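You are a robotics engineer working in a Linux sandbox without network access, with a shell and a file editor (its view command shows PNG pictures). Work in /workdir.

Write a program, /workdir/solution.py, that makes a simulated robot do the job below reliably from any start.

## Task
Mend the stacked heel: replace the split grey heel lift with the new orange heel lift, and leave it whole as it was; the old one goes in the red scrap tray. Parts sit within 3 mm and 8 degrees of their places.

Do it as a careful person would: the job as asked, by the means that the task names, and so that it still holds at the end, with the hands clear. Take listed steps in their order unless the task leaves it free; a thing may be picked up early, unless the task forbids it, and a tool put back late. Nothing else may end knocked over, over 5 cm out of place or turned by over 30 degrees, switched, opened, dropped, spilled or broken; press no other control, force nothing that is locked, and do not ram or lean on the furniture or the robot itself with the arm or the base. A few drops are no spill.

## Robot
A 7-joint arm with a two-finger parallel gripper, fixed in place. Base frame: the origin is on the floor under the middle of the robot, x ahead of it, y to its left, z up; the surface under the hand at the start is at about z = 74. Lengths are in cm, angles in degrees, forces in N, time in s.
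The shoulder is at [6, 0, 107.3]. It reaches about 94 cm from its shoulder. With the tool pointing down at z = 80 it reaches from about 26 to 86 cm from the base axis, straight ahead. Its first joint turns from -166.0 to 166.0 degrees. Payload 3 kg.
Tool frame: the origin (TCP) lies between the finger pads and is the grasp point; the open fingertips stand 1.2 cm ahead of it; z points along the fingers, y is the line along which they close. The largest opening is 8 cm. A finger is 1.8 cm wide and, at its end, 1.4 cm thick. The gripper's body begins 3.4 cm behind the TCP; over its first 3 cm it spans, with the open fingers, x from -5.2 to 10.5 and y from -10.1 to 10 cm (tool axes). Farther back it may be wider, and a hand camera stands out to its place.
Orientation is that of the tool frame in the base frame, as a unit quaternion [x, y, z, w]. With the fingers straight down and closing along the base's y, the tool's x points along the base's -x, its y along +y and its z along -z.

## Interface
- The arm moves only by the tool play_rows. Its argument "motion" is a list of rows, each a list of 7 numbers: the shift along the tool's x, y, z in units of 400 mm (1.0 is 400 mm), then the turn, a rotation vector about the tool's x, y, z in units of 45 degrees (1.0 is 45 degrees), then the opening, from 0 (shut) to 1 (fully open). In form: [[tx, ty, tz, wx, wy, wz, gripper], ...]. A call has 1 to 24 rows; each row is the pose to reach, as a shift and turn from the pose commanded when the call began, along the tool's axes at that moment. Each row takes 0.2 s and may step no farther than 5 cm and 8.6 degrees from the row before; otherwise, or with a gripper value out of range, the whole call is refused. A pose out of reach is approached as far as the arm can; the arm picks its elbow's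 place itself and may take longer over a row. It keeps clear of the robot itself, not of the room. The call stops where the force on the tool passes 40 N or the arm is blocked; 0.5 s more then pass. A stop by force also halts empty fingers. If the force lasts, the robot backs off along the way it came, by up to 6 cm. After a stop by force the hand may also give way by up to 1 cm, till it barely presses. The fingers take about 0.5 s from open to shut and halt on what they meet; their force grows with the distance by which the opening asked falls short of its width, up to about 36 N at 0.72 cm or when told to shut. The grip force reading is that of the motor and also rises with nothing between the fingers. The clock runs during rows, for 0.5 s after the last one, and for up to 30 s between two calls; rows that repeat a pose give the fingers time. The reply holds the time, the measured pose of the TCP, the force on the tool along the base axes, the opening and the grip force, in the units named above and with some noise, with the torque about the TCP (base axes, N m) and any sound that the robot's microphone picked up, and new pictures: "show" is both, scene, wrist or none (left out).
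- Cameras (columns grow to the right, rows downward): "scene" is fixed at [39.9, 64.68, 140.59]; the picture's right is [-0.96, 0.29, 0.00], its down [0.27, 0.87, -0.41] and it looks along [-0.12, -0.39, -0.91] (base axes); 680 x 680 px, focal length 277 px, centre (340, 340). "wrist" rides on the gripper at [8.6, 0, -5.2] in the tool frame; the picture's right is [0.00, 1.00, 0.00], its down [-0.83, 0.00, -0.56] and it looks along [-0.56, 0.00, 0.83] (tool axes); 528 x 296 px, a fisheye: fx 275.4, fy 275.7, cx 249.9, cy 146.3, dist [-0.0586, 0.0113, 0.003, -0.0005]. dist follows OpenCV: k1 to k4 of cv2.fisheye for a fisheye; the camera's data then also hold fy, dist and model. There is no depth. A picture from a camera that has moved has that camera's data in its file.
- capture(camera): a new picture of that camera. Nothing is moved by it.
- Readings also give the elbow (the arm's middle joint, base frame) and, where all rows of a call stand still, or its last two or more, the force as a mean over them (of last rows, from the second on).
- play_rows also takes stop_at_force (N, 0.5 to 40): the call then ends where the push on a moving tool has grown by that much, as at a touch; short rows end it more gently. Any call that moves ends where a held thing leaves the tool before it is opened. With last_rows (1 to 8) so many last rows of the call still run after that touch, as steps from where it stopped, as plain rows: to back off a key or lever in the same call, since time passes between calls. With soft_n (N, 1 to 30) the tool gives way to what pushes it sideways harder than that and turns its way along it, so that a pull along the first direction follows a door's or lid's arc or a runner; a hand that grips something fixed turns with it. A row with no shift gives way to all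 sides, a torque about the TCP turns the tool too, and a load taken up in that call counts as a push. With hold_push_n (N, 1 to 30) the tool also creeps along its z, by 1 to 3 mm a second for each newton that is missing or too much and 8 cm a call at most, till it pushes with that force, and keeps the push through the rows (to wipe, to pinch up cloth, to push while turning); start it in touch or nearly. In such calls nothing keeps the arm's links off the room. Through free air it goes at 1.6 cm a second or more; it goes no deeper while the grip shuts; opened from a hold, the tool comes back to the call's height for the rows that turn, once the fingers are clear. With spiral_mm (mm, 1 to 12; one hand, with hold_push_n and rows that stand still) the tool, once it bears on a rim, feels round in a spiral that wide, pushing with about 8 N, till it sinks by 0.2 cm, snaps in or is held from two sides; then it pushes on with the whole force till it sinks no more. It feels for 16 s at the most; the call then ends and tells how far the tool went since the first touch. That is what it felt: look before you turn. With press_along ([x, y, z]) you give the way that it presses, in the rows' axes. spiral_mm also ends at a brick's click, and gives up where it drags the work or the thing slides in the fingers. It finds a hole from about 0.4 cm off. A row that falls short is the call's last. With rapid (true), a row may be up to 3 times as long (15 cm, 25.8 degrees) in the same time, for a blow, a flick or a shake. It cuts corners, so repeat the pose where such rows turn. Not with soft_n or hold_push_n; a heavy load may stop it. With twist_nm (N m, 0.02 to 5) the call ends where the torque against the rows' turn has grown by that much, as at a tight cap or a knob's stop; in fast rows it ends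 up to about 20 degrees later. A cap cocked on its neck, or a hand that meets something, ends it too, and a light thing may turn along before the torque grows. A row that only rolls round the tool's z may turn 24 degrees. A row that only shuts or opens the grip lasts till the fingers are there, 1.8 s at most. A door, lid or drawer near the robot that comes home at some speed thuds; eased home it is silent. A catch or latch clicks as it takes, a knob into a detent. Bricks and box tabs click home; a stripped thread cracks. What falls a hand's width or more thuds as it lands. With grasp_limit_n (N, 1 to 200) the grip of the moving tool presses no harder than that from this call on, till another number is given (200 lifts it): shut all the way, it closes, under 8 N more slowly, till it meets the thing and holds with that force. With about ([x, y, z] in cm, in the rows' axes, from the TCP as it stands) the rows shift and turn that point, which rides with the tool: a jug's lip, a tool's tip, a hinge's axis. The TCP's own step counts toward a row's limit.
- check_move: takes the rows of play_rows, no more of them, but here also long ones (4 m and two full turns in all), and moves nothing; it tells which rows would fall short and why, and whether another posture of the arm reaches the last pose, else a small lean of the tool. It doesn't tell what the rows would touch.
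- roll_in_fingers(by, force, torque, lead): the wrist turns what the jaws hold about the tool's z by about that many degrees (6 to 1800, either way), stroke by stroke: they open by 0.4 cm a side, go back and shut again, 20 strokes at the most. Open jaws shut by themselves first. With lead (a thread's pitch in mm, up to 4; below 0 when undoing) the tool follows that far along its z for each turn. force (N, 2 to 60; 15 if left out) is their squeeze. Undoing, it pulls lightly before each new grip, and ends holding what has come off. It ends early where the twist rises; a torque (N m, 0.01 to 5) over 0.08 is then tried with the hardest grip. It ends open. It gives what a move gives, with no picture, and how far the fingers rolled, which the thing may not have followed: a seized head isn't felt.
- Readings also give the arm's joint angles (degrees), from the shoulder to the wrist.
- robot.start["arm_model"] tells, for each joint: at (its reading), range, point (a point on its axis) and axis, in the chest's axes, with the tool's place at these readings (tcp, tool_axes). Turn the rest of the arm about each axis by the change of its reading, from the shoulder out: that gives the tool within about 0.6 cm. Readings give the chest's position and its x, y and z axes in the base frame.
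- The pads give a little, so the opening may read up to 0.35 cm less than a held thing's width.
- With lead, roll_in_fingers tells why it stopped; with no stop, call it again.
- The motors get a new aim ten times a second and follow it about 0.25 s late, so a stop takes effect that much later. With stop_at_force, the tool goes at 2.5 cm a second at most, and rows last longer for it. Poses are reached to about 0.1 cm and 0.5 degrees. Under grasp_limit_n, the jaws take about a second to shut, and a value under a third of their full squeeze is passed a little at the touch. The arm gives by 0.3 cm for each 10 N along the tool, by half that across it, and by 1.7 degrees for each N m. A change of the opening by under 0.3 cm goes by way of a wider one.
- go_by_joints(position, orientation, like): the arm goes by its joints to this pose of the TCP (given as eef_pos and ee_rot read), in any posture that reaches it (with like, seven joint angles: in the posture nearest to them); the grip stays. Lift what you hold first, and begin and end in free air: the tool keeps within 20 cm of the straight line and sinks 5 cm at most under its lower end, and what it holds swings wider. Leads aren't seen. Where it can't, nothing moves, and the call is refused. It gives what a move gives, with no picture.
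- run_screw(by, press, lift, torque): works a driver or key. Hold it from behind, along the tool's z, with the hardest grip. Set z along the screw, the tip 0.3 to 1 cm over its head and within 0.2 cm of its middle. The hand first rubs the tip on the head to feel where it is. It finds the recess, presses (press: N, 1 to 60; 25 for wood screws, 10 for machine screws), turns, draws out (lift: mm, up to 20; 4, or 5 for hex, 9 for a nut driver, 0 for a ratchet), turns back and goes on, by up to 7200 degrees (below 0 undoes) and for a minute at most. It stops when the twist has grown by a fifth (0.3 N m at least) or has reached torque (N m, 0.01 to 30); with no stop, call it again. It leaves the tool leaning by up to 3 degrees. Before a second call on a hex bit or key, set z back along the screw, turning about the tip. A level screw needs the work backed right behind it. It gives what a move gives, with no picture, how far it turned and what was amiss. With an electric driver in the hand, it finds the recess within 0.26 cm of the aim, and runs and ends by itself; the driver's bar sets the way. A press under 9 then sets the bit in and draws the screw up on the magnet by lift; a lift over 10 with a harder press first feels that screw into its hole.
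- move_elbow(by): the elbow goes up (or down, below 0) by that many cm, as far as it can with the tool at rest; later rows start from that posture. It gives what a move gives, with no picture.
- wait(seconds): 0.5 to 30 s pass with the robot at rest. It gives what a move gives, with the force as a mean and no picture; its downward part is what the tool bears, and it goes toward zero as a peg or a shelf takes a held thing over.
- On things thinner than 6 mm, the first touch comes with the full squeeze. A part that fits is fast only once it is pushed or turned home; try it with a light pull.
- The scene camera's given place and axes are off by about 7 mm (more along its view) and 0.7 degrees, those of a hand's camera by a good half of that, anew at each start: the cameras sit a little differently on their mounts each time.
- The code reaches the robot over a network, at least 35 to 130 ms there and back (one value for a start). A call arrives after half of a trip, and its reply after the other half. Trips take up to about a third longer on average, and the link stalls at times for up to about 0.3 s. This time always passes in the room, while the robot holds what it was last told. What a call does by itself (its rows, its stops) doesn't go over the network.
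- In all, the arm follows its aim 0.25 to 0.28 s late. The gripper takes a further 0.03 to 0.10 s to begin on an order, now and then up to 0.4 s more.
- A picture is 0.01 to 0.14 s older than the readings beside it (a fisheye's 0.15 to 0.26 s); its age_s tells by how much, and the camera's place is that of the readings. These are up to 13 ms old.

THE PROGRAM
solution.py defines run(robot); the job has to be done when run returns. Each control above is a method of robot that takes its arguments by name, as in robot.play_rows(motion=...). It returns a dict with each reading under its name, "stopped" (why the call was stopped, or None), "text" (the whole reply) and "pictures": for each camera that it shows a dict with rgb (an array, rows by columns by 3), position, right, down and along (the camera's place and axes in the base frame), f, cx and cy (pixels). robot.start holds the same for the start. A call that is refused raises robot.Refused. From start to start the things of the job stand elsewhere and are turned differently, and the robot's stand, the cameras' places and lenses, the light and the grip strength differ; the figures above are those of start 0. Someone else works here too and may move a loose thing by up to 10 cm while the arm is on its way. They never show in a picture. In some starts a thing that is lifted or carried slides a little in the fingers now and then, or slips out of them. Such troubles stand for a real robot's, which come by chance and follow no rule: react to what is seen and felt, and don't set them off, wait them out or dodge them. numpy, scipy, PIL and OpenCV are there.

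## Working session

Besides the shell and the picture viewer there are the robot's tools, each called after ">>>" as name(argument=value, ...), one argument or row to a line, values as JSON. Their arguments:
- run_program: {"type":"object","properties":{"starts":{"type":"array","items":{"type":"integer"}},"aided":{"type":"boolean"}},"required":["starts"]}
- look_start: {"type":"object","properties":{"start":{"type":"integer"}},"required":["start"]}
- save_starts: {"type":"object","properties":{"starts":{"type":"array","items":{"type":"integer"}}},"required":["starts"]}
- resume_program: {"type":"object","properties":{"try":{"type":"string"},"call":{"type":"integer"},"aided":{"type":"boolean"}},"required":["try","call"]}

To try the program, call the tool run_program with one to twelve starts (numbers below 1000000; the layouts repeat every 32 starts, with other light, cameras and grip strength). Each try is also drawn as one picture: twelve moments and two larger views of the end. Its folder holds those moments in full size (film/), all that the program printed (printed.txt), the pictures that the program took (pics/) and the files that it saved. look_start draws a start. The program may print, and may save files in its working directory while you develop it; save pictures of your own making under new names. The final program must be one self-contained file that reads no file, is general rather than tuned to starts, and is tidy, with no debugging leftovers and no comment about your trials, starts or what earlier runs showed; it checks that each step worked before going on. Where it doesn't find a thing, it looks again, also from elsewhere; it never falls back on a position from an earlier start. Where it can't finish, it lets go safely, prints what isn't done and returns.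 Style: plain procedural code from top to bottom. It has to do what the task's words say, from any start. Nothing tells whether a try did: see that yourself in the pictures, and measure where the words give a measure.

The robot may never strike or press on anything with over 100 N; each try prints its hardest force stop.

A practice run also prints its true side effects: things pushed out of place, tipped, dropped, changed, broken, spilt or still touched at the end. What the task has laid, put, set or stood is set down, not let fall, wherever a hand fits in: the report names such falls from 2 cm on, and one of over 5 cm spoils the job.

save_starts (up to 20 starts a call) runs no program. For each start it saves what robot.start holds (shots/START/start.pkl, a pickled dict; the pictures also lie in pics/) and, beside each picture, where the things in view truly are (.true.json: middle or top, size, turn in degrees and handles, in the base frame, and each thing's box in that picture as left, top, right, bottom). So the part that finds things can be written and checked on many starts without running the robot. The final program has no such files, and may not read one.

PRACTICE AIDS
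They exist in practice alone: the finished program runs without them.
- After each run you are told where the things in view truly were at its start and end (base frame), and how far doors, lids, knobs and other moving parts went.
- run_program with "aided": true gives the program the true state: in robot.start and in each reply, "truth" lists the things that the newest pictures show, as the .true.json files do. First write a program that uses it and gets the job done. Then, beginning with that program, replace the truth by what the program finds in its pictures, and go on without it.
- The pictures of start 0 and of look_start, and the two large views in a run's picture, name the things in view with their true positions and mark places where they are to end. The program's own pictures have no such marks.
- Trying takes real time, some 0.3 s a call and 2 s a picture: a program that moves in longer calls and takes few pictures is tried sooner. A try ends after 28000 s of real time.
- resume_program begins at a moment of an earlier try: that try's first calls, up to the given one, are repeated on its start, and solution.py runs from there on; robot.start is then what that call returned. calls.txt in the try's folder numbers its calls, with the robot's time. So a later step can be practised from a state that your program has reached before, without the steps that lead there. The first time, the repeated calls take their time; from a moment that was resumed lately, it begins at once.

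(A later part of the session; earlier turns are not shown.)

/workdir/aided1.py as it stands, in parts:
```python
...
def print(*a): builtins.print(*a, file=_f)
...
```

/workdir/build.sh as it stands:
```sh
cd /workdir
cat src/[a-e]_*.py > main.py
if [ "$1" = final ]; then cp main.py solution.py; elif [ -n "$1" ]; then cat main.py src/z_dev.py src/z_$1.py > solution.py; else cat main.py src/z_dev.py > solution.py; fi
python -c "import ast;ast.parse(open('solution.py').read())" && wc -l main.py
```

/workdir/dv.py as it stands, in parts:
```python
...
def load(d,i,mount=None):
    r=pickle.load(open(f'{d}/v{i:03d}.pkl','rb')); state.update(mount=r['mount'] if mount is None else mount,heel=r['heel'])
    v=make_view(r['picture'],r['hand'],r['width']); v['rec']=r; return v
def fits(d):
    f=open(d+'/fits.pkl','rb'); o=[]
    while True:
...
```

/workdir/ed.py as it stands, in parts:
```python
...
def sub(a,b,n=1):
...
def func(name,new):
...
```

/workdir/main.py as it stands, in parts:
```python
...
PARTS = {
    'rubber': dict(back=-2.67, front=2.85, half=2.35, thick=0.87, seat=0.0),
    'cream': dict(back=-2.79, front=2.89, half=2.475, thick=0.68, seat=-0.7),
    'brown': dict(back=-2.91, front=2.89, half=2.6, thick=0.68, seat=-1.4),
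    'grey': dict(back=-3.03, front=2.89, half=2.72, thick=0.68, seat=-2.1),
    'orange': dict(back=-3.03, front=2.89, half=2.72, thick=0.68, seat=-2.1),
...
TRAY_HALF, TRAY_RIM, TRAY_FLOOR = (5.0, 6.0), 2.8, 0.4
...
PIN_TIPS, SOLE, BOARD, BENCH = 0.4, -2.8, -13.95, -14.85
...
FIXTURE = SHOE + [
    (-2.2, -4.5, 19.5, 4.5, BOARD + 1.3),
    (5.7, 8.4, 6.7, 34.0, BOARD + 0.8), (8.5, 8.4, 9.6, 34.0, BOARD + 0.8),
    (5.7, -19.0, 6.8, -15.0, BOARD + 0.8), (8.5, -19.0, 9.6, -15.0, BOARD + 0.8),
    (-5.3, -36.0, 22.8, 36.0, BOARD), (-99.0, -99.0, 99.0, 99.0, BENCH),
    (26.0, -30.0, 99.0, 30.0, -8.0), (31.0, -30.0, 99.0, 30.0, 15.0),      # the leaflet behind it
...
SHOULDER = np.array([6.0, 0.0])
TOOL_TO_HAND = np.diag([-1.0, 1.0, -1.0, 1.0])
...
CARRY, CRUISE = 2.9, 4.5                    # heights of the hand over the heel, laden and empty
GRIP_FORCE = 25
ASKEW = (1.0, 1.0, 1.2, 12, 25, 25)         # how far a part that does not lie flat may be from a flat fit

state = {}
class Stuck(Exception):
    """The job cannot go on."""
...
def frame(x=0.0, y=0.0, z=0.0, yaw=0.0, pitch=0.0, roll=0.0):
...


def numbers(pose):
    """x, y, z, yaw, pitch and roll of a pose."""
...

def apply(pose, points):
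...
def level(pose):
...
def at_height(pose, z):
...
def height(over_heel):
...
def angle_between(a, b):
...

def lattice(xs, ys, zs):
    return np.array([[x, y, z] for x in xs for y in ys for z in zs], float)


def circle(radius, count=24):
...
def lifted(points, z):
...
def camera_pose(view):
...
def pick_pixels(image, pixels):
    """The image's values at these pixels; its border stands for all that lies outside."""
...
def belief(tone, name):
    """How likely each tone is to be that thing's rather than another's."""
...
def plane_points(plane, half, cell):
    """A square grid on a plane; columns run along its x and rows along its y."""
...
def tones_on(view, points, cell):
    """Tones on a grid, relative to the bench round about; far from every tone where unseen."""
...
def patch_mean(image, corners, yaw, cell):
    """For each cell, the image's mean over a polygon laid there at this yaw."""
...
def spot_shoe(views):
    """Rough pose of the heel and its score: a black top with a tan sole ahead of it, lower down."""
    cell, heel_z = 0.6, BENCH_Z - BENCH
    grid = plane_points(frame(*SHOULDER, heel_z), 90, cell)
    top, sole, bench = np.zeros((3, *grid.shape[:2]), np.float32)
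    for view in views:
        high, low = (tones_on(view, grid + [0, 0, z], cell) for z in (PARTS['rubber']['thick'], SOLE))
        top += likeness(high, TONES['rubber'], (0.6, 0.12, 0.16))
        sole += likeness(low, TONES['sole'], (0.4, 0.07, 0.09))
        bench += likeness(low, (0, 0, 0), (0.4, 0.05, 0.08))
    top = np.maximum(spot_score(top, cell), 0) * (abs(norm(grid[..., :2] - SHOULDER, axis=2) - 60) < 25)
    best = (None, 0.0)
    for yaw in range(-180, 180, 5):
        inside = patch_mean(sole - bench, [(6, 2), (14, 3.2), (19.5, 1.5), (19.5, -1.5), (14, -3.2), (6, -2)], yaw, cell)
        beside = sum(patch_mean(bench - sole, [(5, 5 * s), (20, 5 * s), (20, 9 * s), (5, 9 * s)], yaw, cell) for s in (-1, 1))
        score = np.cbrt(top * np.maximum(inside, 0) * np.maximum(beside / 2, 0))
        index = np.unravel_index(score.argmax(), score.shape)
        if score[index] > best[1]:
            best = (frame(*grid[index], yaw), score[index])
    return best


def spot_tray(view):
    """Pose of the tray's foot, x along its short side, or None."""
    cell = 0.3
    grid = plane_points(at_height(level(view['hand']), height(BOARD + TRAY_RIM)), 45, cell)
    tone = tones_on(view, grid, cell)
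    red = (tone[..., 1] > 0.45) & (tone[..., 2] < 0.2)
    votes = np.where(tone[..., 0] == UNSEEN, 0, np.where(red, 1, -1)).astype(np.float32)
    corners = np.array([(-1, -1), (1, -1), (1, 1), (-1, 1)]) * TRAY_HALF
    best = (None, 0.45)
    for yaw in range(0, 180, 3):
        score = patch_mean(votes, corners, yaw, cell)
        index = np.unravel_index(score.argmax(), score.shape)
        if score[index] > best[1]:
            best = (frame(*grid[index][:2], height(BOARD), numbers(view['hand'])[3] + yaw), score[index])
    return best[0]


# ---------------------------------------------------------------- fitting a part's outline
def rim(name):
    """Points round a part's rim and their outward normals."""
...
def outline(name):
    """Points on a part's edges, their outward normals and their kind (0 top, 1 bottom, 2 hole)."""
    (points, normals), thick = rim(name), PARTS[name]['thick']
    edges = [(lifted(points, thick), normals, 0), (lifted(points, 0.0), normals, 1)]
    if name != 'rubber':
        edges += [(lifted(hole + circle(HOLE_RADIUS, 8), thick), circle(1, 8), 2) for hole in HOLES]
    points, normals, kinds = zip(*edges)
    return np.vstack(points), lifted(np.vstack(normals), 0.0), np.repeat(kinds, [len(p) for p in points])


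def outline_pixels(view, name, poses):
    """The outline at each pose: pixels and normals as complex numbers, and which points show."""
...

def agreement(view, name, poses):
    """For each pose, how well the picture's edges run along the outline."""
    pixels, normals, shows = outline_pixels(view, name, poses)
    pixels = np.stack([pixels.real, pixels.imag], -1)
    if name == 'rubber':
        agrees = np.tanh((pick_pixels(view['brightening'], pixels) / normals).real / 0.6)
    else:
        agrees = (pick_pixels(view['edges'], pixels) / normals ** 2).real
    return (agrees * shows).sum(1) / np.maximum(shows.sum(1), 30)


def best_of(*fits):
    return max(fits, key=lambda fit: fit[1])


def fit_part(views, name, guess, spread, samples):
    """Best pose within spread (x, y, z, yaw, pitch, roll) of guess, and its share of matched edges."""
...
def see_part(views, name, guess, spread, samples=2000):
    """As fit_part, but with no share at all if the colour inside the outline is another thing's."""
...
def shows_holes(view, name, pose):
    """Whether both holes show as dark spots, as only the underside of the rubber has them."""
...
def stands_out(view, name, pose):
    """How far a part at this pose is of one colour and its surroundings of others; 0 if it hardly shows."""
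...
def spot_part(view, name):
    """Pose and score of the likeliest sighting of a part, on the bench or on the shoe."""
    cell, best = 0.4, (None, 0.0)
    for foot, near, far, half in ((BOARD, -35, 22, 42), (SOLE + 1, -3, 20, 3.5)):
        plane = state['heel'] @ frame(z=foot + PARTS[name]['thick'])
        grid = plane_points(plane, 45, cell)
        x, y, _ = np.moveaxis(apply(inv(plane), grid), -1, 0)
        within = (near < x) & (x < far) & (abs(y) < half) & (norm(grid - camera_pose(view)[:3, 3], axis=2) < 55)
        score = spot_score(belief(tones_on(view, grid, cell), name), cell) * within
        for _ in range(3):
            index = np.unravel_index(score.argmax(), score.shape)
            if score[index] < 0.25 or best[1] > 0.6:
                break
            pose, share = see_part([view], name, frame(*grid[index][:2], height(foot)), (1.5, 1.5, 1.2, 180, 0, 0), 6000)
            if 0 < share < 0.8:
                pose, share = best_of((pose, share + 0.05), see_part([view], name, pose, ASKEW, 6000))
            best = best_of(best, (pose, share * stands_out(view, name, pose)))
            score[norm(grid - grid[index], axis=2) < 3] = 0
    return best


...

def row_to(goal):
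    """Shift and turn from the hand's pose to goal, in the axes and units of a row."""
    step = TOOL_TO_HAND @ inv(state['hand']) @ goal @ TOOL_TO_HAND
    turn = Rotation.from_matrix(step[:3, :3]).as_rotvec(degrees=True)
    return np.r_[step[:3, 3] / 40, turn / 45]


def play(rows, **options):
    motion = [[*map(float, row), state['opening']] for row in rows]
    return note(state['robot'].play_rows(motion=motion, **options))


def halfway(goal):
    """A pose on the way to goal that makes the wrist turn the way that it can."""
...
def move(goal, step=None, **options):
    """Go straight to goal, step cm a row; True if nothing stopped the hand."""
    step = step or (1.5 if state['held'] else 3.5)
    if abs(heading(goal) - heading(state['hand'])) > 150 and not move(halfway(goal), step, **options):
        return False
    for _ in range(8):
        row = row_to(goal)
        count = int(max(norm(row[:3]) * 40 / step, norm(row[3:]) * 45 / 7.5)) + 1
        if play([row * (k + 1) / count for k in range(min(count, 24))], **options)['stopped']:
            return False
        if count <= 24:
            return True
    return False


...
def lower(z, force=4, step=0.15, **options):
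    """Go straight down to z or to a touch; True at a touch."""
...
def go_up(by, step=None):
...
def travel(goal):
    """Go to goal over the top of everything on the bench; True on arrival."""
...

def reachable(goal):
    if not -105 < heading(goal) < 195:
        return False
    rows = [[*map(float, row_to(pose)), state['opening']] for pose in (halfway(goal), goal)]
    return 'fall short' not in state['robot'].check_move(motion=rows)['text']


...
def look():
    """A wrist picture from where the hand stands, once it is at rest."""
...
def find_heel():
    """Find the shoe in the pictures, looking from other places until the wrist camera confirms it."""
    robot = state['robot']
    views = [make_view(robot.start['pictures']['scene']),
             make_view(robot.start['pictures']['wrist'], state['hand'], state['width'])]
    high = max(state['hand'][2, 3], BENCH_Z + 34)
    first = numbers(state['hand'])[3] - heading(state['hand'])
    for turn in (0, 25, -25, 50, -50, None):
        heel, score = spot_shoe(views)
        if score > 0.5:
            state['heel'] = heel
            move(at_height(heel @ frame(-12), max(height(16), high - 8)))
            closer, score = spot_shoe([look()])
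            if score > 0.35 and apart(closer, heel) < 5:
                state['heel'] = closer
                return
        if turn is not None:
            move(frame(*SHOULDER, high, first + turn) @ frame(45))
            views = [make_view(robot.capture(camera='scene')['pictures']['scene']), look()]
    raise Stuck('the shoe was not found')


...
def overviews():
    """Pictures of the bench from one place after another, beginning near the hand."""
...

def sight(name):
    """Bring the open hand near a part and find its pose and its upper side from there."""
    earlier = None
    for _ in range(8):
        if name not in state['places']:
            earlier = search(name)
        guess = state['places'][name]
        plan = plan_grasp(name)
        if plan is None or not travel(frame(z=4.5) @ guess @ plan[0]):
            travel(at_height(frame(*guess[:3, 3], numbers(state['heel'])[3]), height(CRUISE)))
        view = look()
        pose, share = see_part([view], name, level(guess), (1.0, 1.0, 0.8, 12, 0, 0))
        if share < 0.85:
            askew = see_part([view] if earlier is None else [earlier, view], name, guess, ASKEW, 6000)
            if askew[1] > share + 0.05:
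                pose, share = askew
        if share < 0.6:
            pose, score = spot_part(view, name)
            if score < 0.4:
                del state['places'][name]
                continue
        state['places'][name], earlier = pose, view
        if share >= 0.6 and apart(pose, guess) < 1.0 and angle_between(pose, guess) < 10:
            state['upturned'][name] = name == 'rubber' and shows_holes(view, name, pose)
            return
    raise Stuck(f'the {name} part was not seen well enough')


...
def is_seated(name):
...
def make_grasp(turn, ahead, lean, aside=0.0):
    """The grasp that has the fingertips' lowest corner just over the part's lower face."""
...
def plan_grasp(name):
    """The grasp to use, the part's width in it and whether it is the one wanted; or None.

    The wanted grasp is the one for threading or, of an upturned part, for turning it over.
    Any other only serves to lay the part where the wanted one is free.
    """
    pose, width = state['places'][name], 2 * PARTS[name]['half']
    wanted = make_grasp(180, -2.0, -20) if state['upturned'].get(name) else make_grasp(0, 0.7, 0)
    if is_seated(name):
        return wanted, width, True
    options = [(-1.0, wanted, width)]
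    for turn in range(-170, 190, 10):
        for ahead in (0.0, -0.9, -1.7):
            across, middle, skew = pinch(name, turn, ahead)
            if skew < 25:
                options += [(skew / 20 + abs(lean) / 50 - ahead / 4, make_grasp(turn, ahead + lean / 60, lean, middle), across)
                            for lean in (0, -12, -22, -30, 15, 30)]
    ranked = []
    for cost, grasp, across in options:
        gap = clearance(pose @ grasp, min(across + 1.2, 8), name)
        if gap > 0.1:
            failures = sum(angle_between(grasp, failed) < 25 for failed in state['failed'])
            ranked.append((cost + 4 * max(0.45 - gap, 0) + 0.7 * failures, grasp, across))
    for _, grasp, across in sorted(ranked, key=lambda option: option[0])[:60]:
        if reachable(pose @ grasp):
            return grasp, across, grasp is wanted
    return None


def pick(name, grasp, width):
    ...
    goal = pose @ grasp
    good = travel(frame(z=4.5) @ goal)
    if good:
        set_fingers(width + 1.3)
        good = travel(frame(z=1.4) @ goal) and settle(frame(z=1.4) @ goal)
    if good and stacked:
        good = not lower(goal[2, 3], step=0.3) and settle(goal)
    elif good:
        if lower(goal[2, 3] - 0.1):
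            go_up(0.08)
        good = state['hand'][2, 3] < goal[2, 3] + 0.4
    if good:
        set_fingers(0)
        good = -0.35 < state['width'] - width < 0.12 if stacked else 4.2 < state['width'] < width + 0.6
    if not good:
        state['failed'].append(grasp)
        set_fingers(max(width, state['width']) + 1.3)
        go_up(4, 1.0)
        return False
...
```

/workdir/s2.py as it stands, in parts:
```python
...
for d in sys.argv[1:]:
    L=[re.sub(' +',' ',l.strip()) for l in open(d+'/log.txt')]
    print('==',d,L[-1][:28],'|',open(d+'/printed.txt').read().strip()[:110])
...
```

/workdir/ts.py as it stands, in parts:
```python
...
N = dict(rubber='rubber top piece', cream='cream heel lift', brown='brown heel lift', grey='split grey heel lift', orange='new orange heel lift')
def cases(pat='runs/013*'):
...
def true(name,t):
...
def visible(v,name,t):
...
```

```bash
cd /workdir && python - <<'E'
from ed import *
func('halfway','')
func('heading','''
def bearing(pose):
    x, y = pose[:2, 3] - SHOULDER
    return np.degrees(np.arctan2(y, x))


def heading(pose):
    """The hand's yaw from the arm's direction, unwrapped as the wrist can turn."""
    return (numbers(pose)[3] - bearing(pose) + 135) % 360 - 135
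''')
func('row_to','''
def row_to(goal):
    """Shift and turn from the hand's pose to goal as a row, turning the way round that the wrist can."""
    hand = state['hand']
    step = TOOL_TO_HAND @ inv(hand) @ goal @ TOOL_TO_HAND
    turn = Rotation.from_matrix(step[:3, :3]).as_rotvec(degrees=True)
    swivel = heading(goal) + bearing(goal) - heading(hand) - bearing(hand)
    if abs(swivel) > 120 and swivel * turn[2] > 0:
        turn *= 1 - 360 / norm(turn)
    return np.r_[step[:3, 3] / 40, turn / 45]
''')
sub("""    if abs(heading(goal) - heading(state['hand'])) > 150 and not move(halfway(goal), step, **options):
        return False
""","")
func('reachable','''
def reachable(goal):
    motion = [[*map(float, row_to(goal)), state['opening']]]
    return -105 < heading(goal) < 195 and 'fall short' not in state['robot'].check_move(motion=motion)['text']
''')
sub("first = numbers(state['hand'])[3] - heading(state['hand'])","first = bearing(state['hand'])")
func('spot_tray','''
def spot_tray(view):
    """Pose of the tray's foot, x along its short side, or None: a red rim with nothing red round it."""
    cell = 0.3
    grid = plane_points(at_height(level(view['hand']), height(BOARD + TRAY_RIM)), 45, cell)
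    tone = tones_on(view, grid, cell)
    red = (tone[..., 1] - tone[..., 2] > 0.35).astype(np.float32)
    halves = [np.add(TRAY_HALF, margin) for margin in (-1.5, 0.0, 1.5)]
    areas = np.prod(halves, 1)
    best = (None, 0.5)
    for yaw in range(0, 180, 3):
        sums = [area * patch_mean(red, half * [(-1, -1), (1, -1), (1, 1), (-1, 1)], yaw, cell) for half, area in zip(halves, areas)]
        score = (sums[1] - sums[0]) / (areas[1] - areas[0]) - (sums[2] - sums[1]) / (areas[2] - areas[1])
        index = np.unravel_index(score.argmax(), score.shape)
        best = best_of(best, (frame(*grid[index][:2], height(BOARD), numbers(view['hand'])[3] + yaw), score[index]))
    return best[0]
''')
func('best_of','')
sub('''def lattice(''','''def best_of(*fits):
    return max(fits, key=lambda fit: fit[1])


def lattice(''')
sub("thick), circle(1, 8), 2)","thick), -circle(1, 8), 2)")
func('agreement','''
def agreement(view, name, poses):
    """For each pose, how well the picture's edges run along the outline, with the part's colour inside."""
    if name not in view:
        down, right = np.gradient(gaussian_filter(belief(view['tone'], name), 2.0))
        view[name] = right + 1j * down
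    pixels, normals, shows = outline_pixels(view, name, poses)
    pixels = np.stack([pixels.real, pixels.imag], -1)
    agrees = -np.tanh((pick_pixels(view[name], pixels) / normals).real / 0.1)
    if name == 'rubber':
        agrees += np.tanh((pick_pixels(view['brightening'], pixels) / normals).real / 0.6)
    else:
        agrees += (pick_pixels(view['edges'], pixels) / normals ** 2).real
    return (agrees * shows).sum(1) / np.maximum(shows.sum(1), 30)
''')
E
sh build.sh; cat > t8.py <<'E'
from dv import *
import time
src=open('main.py').read(); i=src.index('def spot_tray'); j=src.index('\n\n\n',i)
exec(src[i:j].replace('return best[0]','return best').replace('(None, 0.5)','(None,0.)'))
for d in sys.argv[1:]:
    out=[]
    for l in open(d+'/log.txt'):
        if 'spot_tray v' in l:
            i=int(l.split('spot_tray v')[1].split()[0]); v=load(d,i); p,s=spot_tray(v); n=numbers(inv(state['heel'])@p)
            out.append(f"{i}:{s:.2f}({n[0]:.1f},{n[1]:.1f},{n[3]%180:.0f})")
    print(d[5:],*out[:9])
E
python t8.py runs/014_start{10,8,14,28,31} runs/012_start{6,7,25}
```

```text
1037 main.py
014_start10 10:0.69(8.9,-28.7,90) 32:0.85(8.9,-29.0,87) 33:0.80(9.0,-29.3,87) 34:0.62(8.9,-28.9,90) 35:0.81(8.9,-29.1,90) 36:0.82(9.0,-29.3,90) 37:0.59(9.0,-29.1,90) 38:0.88(8.9,-29.1,93) 39:0.56(8.7,-29.0,90)
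014_start8 10:0.71(8.6,-28.1,90)
014_start14 10:0.70(8.6,-28.5,90) 28:0.85(8.7,-28.7,90) 30:0.82(8.8,-28.6,90) 31:0.81(8.5,-29.4,90) 32:0.86(8.6,-28.9,90) 33:0.78(8.6,-29.1,90) 34:0.52(8.6,-28.9,90) 35:0.72(8.7,-28.3,90)
014_start28 10:0.69(8.9,-28.6,90) 24:0.72(8.8,-28.8,90) 27:0.85(8.7,-28.8,90)
014_start31 10:0.72(8.6,-28.5,90) 25:0.84(8.8,-28.6,90) 27:0.87(8.8,-28.7,90)
012_start6 10:0.72(8.8,-28.6,90) 22:0.82(8.9,-28.7,90) 24:0.85(8.7,-28.8,89) 25:0.81(8.6,-29.3,90) 26:0.86(8.8,-29.0,90) 27:0.69(8.8,-28.9,90) 28:0.84(9.0,-28.3,90)
012_start7 10:0.72(8.5,-28.3,90) 22:0.82(8.8,-29.0,90) 24:0.85(8.6,-29.0,90) 25:0.83(8.8,-29.2,90) 26:0.87(8.6,-28.9,90) 27:0.66(8.3,-29.0,90) 28:0.84(8.5,-28.4,90)
012_start25 10:0.70(9.2,-25.4,90) 22:0.86(9.9,-26.1,90) 24:0.83(9.8,-25.9,90) 25:0.86(9.6,-26.5,90) 26:0.78(9.3,-26.3,90) 27:0.89(9.8,-25.9,90)
```

```bash
cd /workdir && python - <<'E'
from ed import *
sub("    best = (None, 0.5)\n    for yaw in range(0, 180, 3)","    best = (None, 0.45)\n    for yaw in range(0, 180, 3)")
E
sh build.sh; cat > t9.py <<'E'
from ts import *
import time
covered={('10','rubber'),('22','brown'),('24','rubber')}
def jobs():
    d='runs/014_start8'
    for a,b in ((22,23),(24,25),(26,27),(23,25)):
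        vs=[load(d,a),load(d,b)]; yield f'8:{a}',vs,'grey',vs[1]['rec']['all'][N['grey']]
    allv={}
    for v,T in cases(): allv.setdefault(v['d'],(T,[]))[1].append(v)
    for d,(T,vs) in allv.items():
        state.update(mount=vs[0]['rec']['mount'],heel=vs[0]['rec']['heel'])
        for name,t in T.items():
            if (d[14:],name) in covered or t['tilt'] in (0,180): continue
            vis=[visible(v,name,t) for v in vs]; ok=[k for k in range(len(vs)) if vis[k][0]>.9]
            if len(ok)<2: print('few',d,name); continue
            near=min(ok,key=lambda k:vis[k][1]); far=[k for k in ok if 6<norm(camera_pose(vs[k])[:3,3]-camera_pose(vs[near])[:3,3]) and vis[k][1]<42]
            if far: yield d[14:],[vs[far[0]],vs[near]],name,t
rng=np.random.default_rng(1)
for n,(tag,vs,name,t) in enumerate(jobs()):
    if n%2!=int(sys.argv[1]): continue
    tp=true(name,t); g=frame(*(tp[:3,3]+rng.uniform(-1,1,3)*[1,1,1.2]),rng.uniform(-180,180)); s=''
    for views in (vs[1:],vs):
        t0=time.time(); p,sh=fit_part(views,name,g,(1.5,1.5,2,180,50,50),12000)
        c=apply(p,np.array([[(PARTS[name]['front']+PARTS[name]['back'])/2,0,.34]]))[0]
        s+=f" | {sh:.2f} o{stands_out(vs[1],name,p):.2f} e{norm(c-t['centre']):.1f} y{(numbers(p)[3]-t['yaw']+180)%360-180:4.0f} t{np.degrees(np.arccos(p[2,2])):3.0f} {time.time()-t0:.0f}s"
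    print(f"{tag:5s}{name:7s}{min(t['tilt'],180-t['tilt']):3d}",s,flush=True)
E
export OMP_NUM_THREADS=1 OPENBLAS_NUM_THREADS=1; python t9.py 0 > v/o0 & python t9.py 1 > v/o1; wait; cat v/o0 v/o1
```

```text
1037 main.py
8:22 grey    38  | 0.92 o0.80 e0.4 y   0 t 38 2s | 0.81 o0.80 e0.1 y   0 t 39 3s
8:26 grey    38  | 0.80 o0.75 e0.9 y  -9 t 32 1s | 0.80 o0.83 e0.1 y   3 t 38 2s
10   brown   14  | 0.93 o0.81 e0.1 y  -0 t 14 1s | 0.95 o0.81 e0.0 y  -0 t 14 2s
12   brown   13  | 0.97 o0.85 e0.3 y   1 t 12 1s | 0.83 o0.84 e0.1 y   0 t 14 4s
14   rubber  20  | 0.78 o0.56 e0.1 y  -0 t 18 2s | 0.88 o0.55 e0.1 y  -0 t 19 3s
19   rubber  16  | 0.97 o0.88 e0.0 y  -0 t 16 2s | 0.97 o0.89 e0.1 y   0 t 17 3s
20   grey    14  | 0.80 o0.62 e0.1 y  -1 t 16 2s | 0.76 o0.62 e0.1 y  -0 t 17 4s
22   grey     7  | 0.88 o0.72 e0.3 y   1 t  9 2s | 0.76 o0.72 e0.2 y   1 t  8 4s
24   brown   15  | 0.86 o0.77 e0.3 y   1 t 15 2s | 0.82 o0.78 e0.0 y   0 t 16 4s
26   brown   12  | 0.91 o0.77 e0.2 y   0 t 12 2s | 0.84 o0.78 e0.1 y  -0 t 14 5s
27   rubber  21  | 0.90 o0.61 e0.1 y  -9 t 32 2s | 0.87 o0.64 e0.0 y  -1 t 21 4s
27   grey    17  | 0.92 o0.84 e0.4 y  -0 t 19 2s | 0.82 o0.84 e0.1 y   2 t 14 4s
8:24 grey    38  | 0.66 o0.69 e1.7 y -90 t 32 1s | 0.57 o0.65 e0.3 y -80 t 33 2s
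8:23 grey    38  | 0.80 o0.74 e0.6 y   2 t 40 1s | 0.80 o0.75 e0.1 y   1 t 39 2s
12   rubber  19  | 1.00 o0.83 e0.1 y  -0 t 16 1s | 0.93 o0.82 e0.1 y   0 t 18 2s
12   grey    11  | 0.82 o0.83 e0.3 y  -0 t 16 2s | 0.80 o0.82 e0.3 y  -1 t 17 4s
14   grey    11  | 0.78 o0.89 e0.2 y  -1 t  7 2s | 0.78 o0.89 e0.3 y  -1 t  8 4s
19   grey     9  | 0.97 o0.81 e0.2 y  -0 t  7 2s | 0.97 o0.81 e0.2 y  -0 t  7 4s
22   rubber  55  | 0.95 o0.65 e0.2 y   0 t 55 2s | 0.93 o0.63 e0.1 y   0 t 55 3s
23   rubber  14  | 0.95 o0.90 e0.1 y  -3 t 39 2s | 0.96 o0.88 e0.2 y  -1 t 12 3s
24   grey    24  | 0.85 o0.64 e0.3 y  -0 t 22 2s | 0.81 o0.64 e0.0 y   0 t 23 3s
26   grey    13  | 0.77 o0.56 e0.1 y  -1 t 16 2s | 0.76 o0.57 e0.2 y  -0 t 17 4s
27   cream   21  | 0.85 o0.93 e0.4 y  -1 t 24 2s | 0.74 o0.93 e0.5 y   0 t 27 5s
```

```bash
cd /workdir && python - <<'E'
from dv import *
flat={};tl=[]
for d in sorted(glob.glob('runs/01[24]*')):
    for f in fits(d):
        if f['true'] is None or tuple(f['spread'])!=(1.0,1.0,.8,12,0,0): continue
        e=numbers(inv(f['true'])@f['pose']); t=min(f['tilt'],180-f['tilt'])
        if norm(e[:2])>2: continue
        if t<3:
            if abs(e[2]-.12)>.35 or abs(e[3])>3 or norm(e[:2])>.3: print('bad flat',d[5:],f['view'],f['name'],'%.2f'%f['share'],e[:4],numbers(inv(f['heel'])@f['guess']))
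            else: flat.setdefault((f['name'],'stack' if f['pose'][2,3]>84 else 'bench'),[]).append(f['share'])
        else: tl.append((t,round(float(f['share']),2),f['name']))
for k,v in sorted(flat.items()): print(k,len(v),np.percentile(v,[0,5,25,50]))
print(sorted(tl))
E
```

```text
bad flat 012_start6 29 orange 0.42 [ 0.34 -0.35 -0.24  3.18] [  9.51 -17.95 -14.22   5.17   0.     0.  ]
bad flat 014_start30 29 orange 0.39 [ 0.39 -0.38 -0.24  3.5 ] [  9.46 -17.81 -14.18   5.78   0.     0.  ]
bad flat 014_start30 43 rubber 0.72 [-0.48 -0.08  1.06 -1.87] [ -9.17  -6.54 -12.91  -2.13   0.     0.  ]
bad flat 014_start31 19 cream 0.84 [ 0.17  0.08 -0.44 -0.37] [  0.92  15.72 -15.14 -13.23   0.     0.  ]
bad flat 014_start31 20 cream 0.95 [ 0.17  0.09 -0.33 -0.65] [  0.14  15.09 -14.47 -12.37   0.     0.  ]
('brown', 'bench') 38 [0.9  0.91 0.93 0.97]
('brown', 'stack') 36 [0.67 0.74 0.79 0.84]
('cream', 'bench') 38 [0.78 0.86 0.9  0.91]
('cream', 'stack') 34 [0.86 0.9  0.92 0.94]
('grey', 'bench') 19 [0.74 0.78 0.91 0.92]
('grey', 'stack') 18 [0.76 0.77 0.79 0.83]
('orange', 'bench') 23 [0.92 0.92 0.94 0.95]
('orange', 'stack') 15 [0.75 0.8  0.86 0.88]
('rubber', 'bench') 42 [0.93 0.98 1.   1.  ]
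('rubber', 'stack') 32 [0.93 0.96 0.98 1.  ]
[(7, 0.57, 'orange'), (11, 0.76, 'rubber'), (11, 0.81, 'rubber'), (13, 0.45, 'rubber'), (13, 0.47, 'rubber'), (15, 0.33, 'rubber'), (15, 0.38, 'rubber'), (15, 0.42, 'grey'), (15, 0.5, 'rubber'), (18, 0.36, 'grey'), (18, 0.44, 'grey'), (19, 0.44, 'grey'), (24, 0.6, 'cream'), (38, 0.29, 'grey'), (38, 0.3, 'grey'), (38, 0.31, 'grey'), (38, 0.33, 'grey'), (38, 0.34, 'grey'), (38, 0.47, 'grey'), (38, 0.55, 'grey')]
```

```bash
cd /workdir && python - <<'E'
from ed import *
func('search','''
def keep_sighting(view, name, pose):
    state['places'][name] = pose
    state['upturned'][name] = name == 'rubber' and shows_holes(view, name, pose)


def measure_part(name, guess):
    """Fit a part that may lie anyhow to two pictures from above it; True if it is there."""
    x, y = (inv(state['heel']) @ guess)[:2, 3]
    views = []
    for aside in (10, 2):
        travel(state['heel'] @ frame(x - 2, y + np.copysign(aside, y), CRUISE + 1))
        views.append(look())
    guess = best_of((guess, 0.3), spot_part(views[-1], name))[0]
    pose, share = see_part(views, name, level(guess), (2.0, 2.0, 2.5, 180, 50, 50), 20000)
    if share < 0.62 or stands_out(views[-1], name, pose) < 0.2:
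        return False
    keep_sighting(views[-1], name, level(pose) if angle_between(pose, level(pose)) < 4 else pose)
    return True


def search(name):
    """Look over the bench for a part; the second time round, faint sightings are followed up too."""
    for least in (0.4, 0.15):
        for view in overviews():
            guess, score = spot_part(view, name)
            if score > least and measure_part(name, guess):
                return
    raise Stuck(f'the {name} part was not found')
''')
func('sight','''
def sight(name):
    """Find a part's pose and its upper side, in the end from just over the place to grasp it."""
    for known in (name in state['places'], False):
        if not known:
            state['places'].pop(name, None)
            search(name)
        guess, plan = state['places'][name], plan_grasp(name)
        if plan is not None and travel(frame(z=4.5) @ guess @ plan[0]):
            view = look()
            pose, share = see_part([view], name, guess, (1.0, 1.0, 0.6, 12, 0, 0))
            if share > (0.6 if is_seated(name) else 0.72):
                return keep_sighting(view, name, pose)
        if not known:
            return
''')
sub("options += [(skew / 20 + abs(lean) / 50 - ahead / 4, make_grasp(turn, ahead + lean / 60, lean, middle), across)\n                            for lean in (0, -12, -22, -30, 15, 30)]",
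"cost = skew / 20 + (across - width) - ahead / 4\n                options += [(cost + abs(lean) / 50, make_grasp(turn, ahead + lean / 60, lean, middle), across)\n                            for lean in (0, -12, -22, -30, 15, 30)]")
sub("""        if lower(goal[2, 3] - 0.1):
            go_up(0.08)
""","""        if lower(goal[2, 3]):
            go_up(0.08)
""")
sub("ASKEW = (1.0, 1.0, 1.2, 12, 25, 25)         # how far a part that does not lie flat may be from a flat fit\n","")
sub("see_part([view], name, pose, ASKEW, 6000))","see_part([view], name, pose, (1.0, 1.0, 1.2, 12, 25, 25), 6000))")
E
sh build.sh; cat > t10.py <<'E'
from dv import *
import time
reachable=lambda g: -105<heading(g)<195
state.update(heel=frame(40,55,88.9,45),upturned={},failed=[],places={})
state['tray']=state['heel']@frame(8.8,-29,BOARD,90)
name='brown'
def rest(x,y,yaw):
    """lowest plane resting on the fixture's low boxes"""
    from scipy.optimize import linprog
    pts=np.vstack([rim(name)[0]*k for k in (1,.7,.4)]); w=apply(frame(x,y,0,yaw),lifted(pts,0)); h=np.full(len(w),BENCH)
    for x0,y0,x1,y1,top in FIXTURE[4:-2]: h=np.where((w[:,0]>x0)&(w[:,0]<x1)&(w[:,1]>y0)&(w[:,1]<y1),np.maximum(h,top),h)
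    r=linprog([0.01,0.01,1],A_ub=-np.c_[pts,np.ones(len(pts))],b_ub=-h,bounds=[(None,None)]*3).x
    return state['heel']@frame(x,y,r[2],yaw,-np.degrees(np.arctan(r[0])),np.degrees(np.arctan(r[1])))
t0=time.time()
ys=(-9,-7.5,-6,-5,-4,-2.5,0,2.5,4,5,6,7.5,9)
print('     ',*['%4.1f'%y for y in ys])
for x in [(-7,-4.5,-2,4,10),(-5.5,-3.5,1,7,14)][int(sys.argv[1])]:
    row=[]
    for y in ys:
        ok=0
        for yaw in (0,50,100,150):
            state['places']={name:rest(x,y,yaw)}; ok+=plan_grasp(name) is not None
        row.append('%4d'%ok)
    print('%5.1f'%x,*row,flush=True)
print(time.time()-t0)
E
export OMP_NUM_THREADS=1 OPENBLAS_NUM_THREADS=1; timeout 550 python t10.py 0 > v/o0 & timeout 550 python t10.py 1 > v/o1; wait; cat v/o0 v/o1
```

```text
1041 main.py
      -9.0 -7.5 -6.0 -5.0 -4.0 -2.5  0.0  2.5  4.0  5.0  6.0  7.5  9.0
      -9.0 -7.5 -6.0 -5.0 -4.0 -2.5  0.0  2.5  4.0  5.0  6.0  7.5  9.0Traceback (most recent call last):
  File "/workdir/t10.py", line 22, in <module>
    state['places']={name:rest(x,y,yaw)}; ok+=plan_grasp(name) is not None
                                              ~~~~~~~~~~^^^^^^
  File "<string>", line 787, in plan_grasp
  File "<string>", line 534, in reachable
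  File "<string>", line 474, in row_to
KeyError: 'hand'
Traceback (most recent call last):
  File "/workdir/t10.py", line 22, in <module>
    state['places']={name:rest(x,y,yaw)}; ok+=plan_grasp(name) is not None
                                              ~~~~~~~~~~^^^^^^
  File "<string>", line 787, in plan_grasp
  File "<string>", line 534, in reachable
  File "<string>", line 474, in row_to
KeyError: 'hand'
```

```bash
cd /workdir && ls && cat build.sh && wc -l src/*.py && cat t10.py
```

```text
aided1.py
base.py
body.py
build.sh
col.py
dv.py
ed.py
fit0.py
fit1.py
geo.py
geo2.py
main.py
mont.py
pics
probe.py
refit.py
runs
s2.py
shots
solution.py
src
start0
summ.py
t1.py
t10.py
t2.py
t3.py
t4.py
t5.py
t6.py
t7.py
t8.py
t9.py
ts.py
v
vis.py
cd /workdir
cat src/[a-e]_*.py > main.py
if [ "$1" = final ]; then cp main.py solution.py; elif [ -n "$1" ]; then cat main.py src/z_dev.py src/z_$1.py > solution.py; else cat main.py src/z_dev.py > solution.py; fi
python -c "import ast;ast.parse(open('solution.py').read())" && wc -l main.py
  122 src/a_head.py
  137 src/b_vision.py
  185 src/c_fit.py
  132 src/d_move.py
  465 src/e_job.py
   31 src/z_collect.py
   77 src/z_dev.py
   24 src/z_drop.py
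   18 src/z_p1.py
 1191 total
from dv import *
import time
reachable=lambda g: -105<heading(g)<195
state.update(heel=frame(40,55,88.9,45),upturned={},failed=[],places={})
state['tray']=state['heel']@frame(8.8,-29,BOARD,90)
name='brown'
def rest(x,y,yaw):
    """lowest plane resting on the fixture's low boxes"""
    from scipy.optimize import linprog
    pts=np.vstack([rim(name)[0]*k for k in (1,.7,.4)]); w=apply(frame(x,y,0,yaw),lifted(pts,0)); h=np.full(len(w),BENCH)
    for x0,y0,x1,y1,top in FIXTURE[4:-2]: h=np.where((w[:,0]>x0)&(w[:,0]<x1)&(w[:,1]>y0)&(w[:,1]<y1),np.maximum(h,top),h)
    r=linprog([0.01,0.01,1],A_ub=-np.c_[pts,np.ones(len(pts))],b_ub=-h,bounds=[(None,None)]*3).x
    return state['heel']@frame(x,y,r[2],yaw,-np.degrees(np.arctan(r[0])),np.degrees(np.arctan(r[1])))
t0=time.time()
ys=(-9,-7.5,-6,-5,-4,-2.5,0,2.5,4,5,6,7.5,9)
print('     ',*['%4.1f'%y for y in ys])
for x in [(-7,-4.5,-2,4,10),(-5.5,-3.5,1,7,14)][int(sys.argv[1])]:
    row=[]
    for y in ys:
        ok=0
        for yaw in (0,50,100,150):
            state['places']={name:rest(x,y,yaw)}; ok+=plan_grasp(name) is not None
        row.append('%4d'%ok)
    print('%5.1f'%x,*row,flush=True)
print(time.time()-t0)
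```

```bash
cd /workdir && cat src/a_head.py src/b_vision.py
```

```text
"""Mend a stacked heel: unstack it, scrap the split grey lift, restack it with the orange one.

Lengths are in cm and angles in degrees; poses are 4 x 4 matrices in the base frame.
A part's frame lies on its lower face between its two holes, x towards its flat front, z up.
The heel's frame is that of the rubber top piece in its place.
The hand's frame is the tool's, turned so that x points away from the camera and z up the fingers.
A grasp is the hand's pose in the part's frame.
"""
import cv2
import numpy as np
from numpy.linalg import inv, norm
from scipy.ndimage import gaussian_filter, gaussian_filter1d, map_coordinates
from scipy.spatial.transform import Rotation

# Each part's outline and the height of its seat in the heel's frame.
PARTS = {
    'rubber': dict(back=-2.67, front=2.85, half=2.35, thick=0.87, seat=0.0),
    'cream': dict(back=-2.79, front=2.89, half=2.475, thick=0.68, seat=-0.7),
    'brown': dict(back=-2.91, front=2.89, half=2.6, thick=0.68, seat=-1.4),
    'grey': dict(back=-3.03, front=2.89, half=2.72, thick=0.68, seat=-2.1),
    'orange': dict(back=-3.03, front=2.89, half=2.72, thick=0.68, seat=-2.1),
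}
HOLES, HOLE_RADIUS = np.array([[-1.3, 0.0], [1.3, 0.0]]), 0.28
TRAY_HALF, TRAY_RIM, TRAY_FLOOR = (5.0, 6.0), 2.8, 0.4

# Colours against the bench's wood: log brightness, log red over green, log green over blue.
TONES = {
    'rubber': (-1.6, -0.14, -0.23), 'cream': (0.4, -0.045, 0.0), 'brown': (-0.6, 0.27, 0.1),
    'grey': (-0.3, -0.09, -0.13), 'orange': (-0.2, 0.4, 0.5), 'beige': (0.0, 0.07, 0.17),
    'sole': (-0.2, 0.12, 0.12), 'tray': (-0.7, 0.9, -0.1),
}
BACKDROP = {'bench': (0.0, 0.0, 0.0), 'stand': (-1.0, -0.28, -0.16), 'leaflet': (0.5, -0.13, -0.22)}
UNSEEN = np.float32(9)

# The shoe on its stand and board, in the heel's frame: heights, and boxes as x0, y0, x1, y1, top.
PIN_TIPS, SOLE, BOARD, BENCH = 0.4, -2.8, -13.95, -14.85
SHOE = [(-3.3, -1.6, 3.0, 1.6, 0.9), (-2.4, -2.9, 3.0, 2.9, 0.9), (3.0, -2.9, 9.0, 2.9, SOLE), (9.0, -3.9, 21.3, 3.9, SOLE)]
FIXTURE = SHOE + [
    (-2.2, -4.5, 19.5, 4.5, BOARD + 1.3),
    (5.7, 8.4, 6.7, 34.0, BOARD + 0.8), (8.5, 8.4, 9.6, 34.0, BOARD + 0.8),
    (5.7, -19.0, 6.8, -15.0, BOARD + 0.8), (8.5, -19.0, 9.6, -15.0, BOARD + 0.8),
    (-5.3, -36.0, 22.8, 36.0, BOARD), (-99.0, -99.0, 99.0, 99.0, BENCH),
    (26.0, -30.0, 99.0, 30.0, -8.0), (31.0, -30.0, 99.0, 30.0, 15.0),      # the leaflet behind it
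]

BENCH_Z = 74.0                              # in the base frame, to begin the search with
SHOULDER = np.array([6.0, 0.0])
TOOL_TO_HAND = np.diag([-1.0, 1.0, -1.0, 1.0])
FINGERTIP = 1.2
CARRY, CRUISE = 2.9, 4.5                    # heights of the hand over the heel, laden and empty
GRIP_FORCE = 25

state = {}


class Stuck(Exception):
    """The job cannot go on."""


class Slipped(Exception):
    """The held part has left the fingers."""


# ---------------------------------------------------------------- poses

def frames(rows):
    poses = np.tile(np.eye(4), (len(rows), 1, 1))
    poses[:, :3, :3] = Rotation.from_euler('ZYX', rows[:, 3:], degrees=True).as_matrix()
    poses[:, :3, 3] = rows[:, :3]
    return poses


def frame(x=0.0, y=0.0, z=0.0, yaw=0.0, pitch=0.0, roll=0.0):
    return frames(np.array([[x, y, z, yaw, pitch, roll]], float))[0]


def numbers(pose):
    """x, y, z, yaw, pitch and roll of a pose."""
    return np.r_[pose[:3, 3], Rotation.from_matrix(pose[:3, :3]).as_euler('ZYX', degrees=True)]


def apply(pose, points):
    return points @ np.swapaxes(pose[..., :3, :3], -1, -2) + pose[..., None, :3, 3]


def level(pose):
    return frame(*numbers(pose)[:4])


def at_height(pose, z):
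    return frame(z=z - pose[2, 3]) @ pose


def height(over_heel):
    return state['heel'][2, 3] + over_heel


def apart(a, b):
    return norm(a[:2, 3] - b[:2, 3])


def angle_between(a, b):
    return np.degrees(Rotation.from_matrix(a[:3, :3].T @ b[:3, :3]).magnitude())


def best_of(*fits):
    return max(fits, key=lambda fit: fit[1])


def lattice(xs, ys, zs):
    return np.array([[x, y, z] for x in xs for y in ys for z in zs], float)


def circle(radius, count=24):
    angles = np.linspace(0, 2 * np.pi, count, endpoint=False)
    return radius * np.c_[np.cos(angles), np.sin(angles)]


def lifted(points, z):
    return np.c_[points, np.full(len(points), z)]


# ---------------------------------------------------------------- pictures

def given_pose(picture):
    pose = np.eye(4)
    pose[:3, :3] = Rotation.from_matrix(np.c_[picture['right'], picture['down'], picture['along']]).as_matrix()
    pose[:3, 3] = picture['position']
    return pose


def camera_pose(view):
    return view['hand'] @ state['mount'] if 'hand' in view else given_pose(view)


def to_pixels(view, points):
    """Pixels of points given in the camera's frame."""
    x, y, z = np.moveaxis(points, -1, 0)
    if view.get('model') == 'fisheye':
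        radius = np.hypot(x, y) + 1e-9
        angle = np.minimum(np.arctan2(radius, z), 1.5)
        scale = angle * np.polyval([*view['dist'][::-1], 1.0], angle ** 2) / radius
    else:
        scale = 1 / np.maximum(z, 1e-3)
    return np.stack([view['f'] * x * scale + view['cx'], view.get('fy', view['f']) * y * scale + view['cy']], -1)


def project(view, points):
    return to_pixels(view, apply(inv(camera_pose(view)), points))


def pick_pixels(image, pixels):
    """The image's values at these pixels; its border stands for all that lies outside."""
    column = np.clip(np.rint(pixels[..., 0]), 0, image.shape[1] - 1).astype(int)
    row = np.clip(np.rint(pixels[..., 1]), 0, image.shape[0] - 1).astype(int)
    return image[row, column]


def cover(view, points):
    """Mask of the pixels that the convex hull of these points covers."""
    mask = np.zeros(view['rgb'].shape[:2], np.uint8)
    cv2.fillConvexPoly(mask, cv2.convexHull(np.rint(project(view, points)).astype(np.int32)), 1)
    return mask > 0


def tones(rgb):
    """Log brightness, red over green and green over blue, each relative to the picture's median."""
    log = np.log(cv2.GaussianBlur(rgb.astype(np.float32), (0, 0), 0.7) + 8)
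    tone = np.dstack([log.mean(2), log[..., 0] - log[..., 1], log[..., 1] - log[..., 2]])
    return tone - np.median(tone, (0, 1))


def likeness(tone, wanted, spread):
    return np.exp(-0.5 * (((tone - wanted) / spread) ** 2).sum(-1))


def belief(tone, name):
    """How likely each tone is to be that thing's rather than another's."""
    tone = np.maximum(tone, (TONES['rubber'][0], -np.inf, -np.inf))
    alike = {key: likeness(tone, wanted, (0.25, 0.05, 0.07)) for key, wanted in {**TONES, **BACKDROP}.items()}
    return (alike[name] / (sum(alike.values()) + 1e-3)).astype(np.float32)


def make_view(picture, hand=None, width=None):
    """A picture with its tones, its edge directions and the pixels that show the room."""
    view = dict(picture, tone=tones(picture['rgb']))
    smooth = cv2.GaussianBlur(np.sqrt(picture['rgb'].astype(np.float32)), (0, 0), 1.0)
    slope = (cv2.Sobel(smooth, -1, 1, 0) + 1j * cv2.Sobel(smooth, -1, 0, 1)) / 8
    doubled = (slope ** 2).sum(2)
    doubled /= abs(doubled) + 0.03
    view['edges'] = gaussian_filter(doubled, 1.5)
    view['brightening'] = gaussian_filter(slope.mean(2), 1.2)
    free = np.zeros(doubled.shape, bool)
    free[3:-3, 3:-3] = True
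    if hand is not None:
        view['hand'] = hand
        rows, columns = np.indices(free.shape)
        free &= np.hypot(columns - view['cx'], rows - view['cy']) < 1.04 * view['f']
        for side in (-1, 1):
            tip = lattice((-0.95, 0.7), side * (width / 2 + np.array([-0.1, 1.7])), [-FINGERTIP])
            root = lattice((-1.3, 1.3), side * (width / 2 + np.array([-0.1, 3.0])), [2.5])
            free &= ~cover(view, apply(hand, np.vstack([tip, root])))
    view['free'] = free
    return view


def plane_points(plane, half, cell):
    """A square grid on a plane; columns run along its x and rows along its y."""
    steps = np.arange(-round(half / cell), round(half / cell) + 1) * cell
    x, y = np.meshgrid(steps, steps)
    return apply(plane, np.dstack([x, y, 0 * x]))


def tones_on(view, points, cell):
    """Tones on a grid, relative to the bench round about; far from every tone where unseen."""
    pixels = project(view, points)
    tone = pick_pixels(view['tone'], pixels)
    steps = np.float32([40, 200, 200])
    around = cv2.medianBlur(np.clip(tone * steps + 128.5, 0, 255).astype(np.uint8), 2 * int(15 / cell) + 1)
    return np.where(pick_pixels(view['free'], pixels)[..., None], tone - (around - np.float32(128)) / steps, UNSEEN)


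def patch_mean(image, corners, yaw, cell):
    """For each cell, the image's mean over a polygon laid there at this yaw."""
    corners = np.array(corners, float) @ frame(yaw=yaw)[:2, :2].T / cell
    size = int(abs(corners).max()) + 2
    kernel = np.zeros((2 * size + 1, 2 * size + 1), np.float32)
    cv2.fillPoly(kernel, [np.rint((corners + size) * 16).astype(np.int32)], 1.0, shift=4)
    return cv2.filter2D(image, -1, kernel / kernel.sum(), borderType=cv2.BORDER_CONSTANT)


def spot_score(image, cell):
    """How well a part-sized spot stands out from what lies round it."""
    inner, middle, outer = (patch_mean(image, circle(r), 0, cell) for r in (2.0, 3.6, 4.8))
    return inner - (outer * 4.8 ** 2 - middle * 3.6 ** 2) / (4.8 ** 2 - 3.6 ** 2)


def spot_shoe(views):
    """Rough pose of the heel and its score: a black top with a tan sole ahead of it, lower down."""
    cell, heel_z = 0.6, BENCH_Z - BENCH
    grid = plane_points(frame(*SHOULDER, heel_z), 90, cell)
    top, sole, bench = np.zeros((3, *grid.shape[:2]), np.float32)
    for view in views:
        high, low = (tones_on(view, grid + [0, 0, z], cell) for z in (PARTS['rubber']['thick'], SOLE))
        top += likeness(high, TONES['rubber'], (0.6, 0.12, 0.16))
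        sole += likeness(low, TONES['sole'], (0.4, 0.07, 0.09))
        bench += likeness(low, (0, 0, 0), (0.4, 0.05, 0.08))
    top = np.maximum(spot_score(top, cell), 0) * (abs(norm(grid[..., :2] - SHOULDER, axis=2) - 60) < 25)
    best = (None, 0.0)
    for yaw in range(-180, 180, 5):
        inside = patch_mean(sole - bench, [(6, 2), (14, 3.2), (19.5, 1.5), (19.5, -1.5), (14, -3.2), (6, -2)], yaw, cell)
        beside = sum(patch_mean(bench - sole, [(5, 5 * s), (20, 5 * s), (20, 9 * s), (5, 9 * s)], yaw, cell) for s in (-1, 1))
        score = np.cbrt(top * np.maximum(inside, 0) * np.maximum(beside / 2, 0))
        index = np.unravel_index(score.argmax(), score.shape)
        if score[index] > best[1]:
            best = (frame(*grid[index], yaw), score[index])
    return best
```

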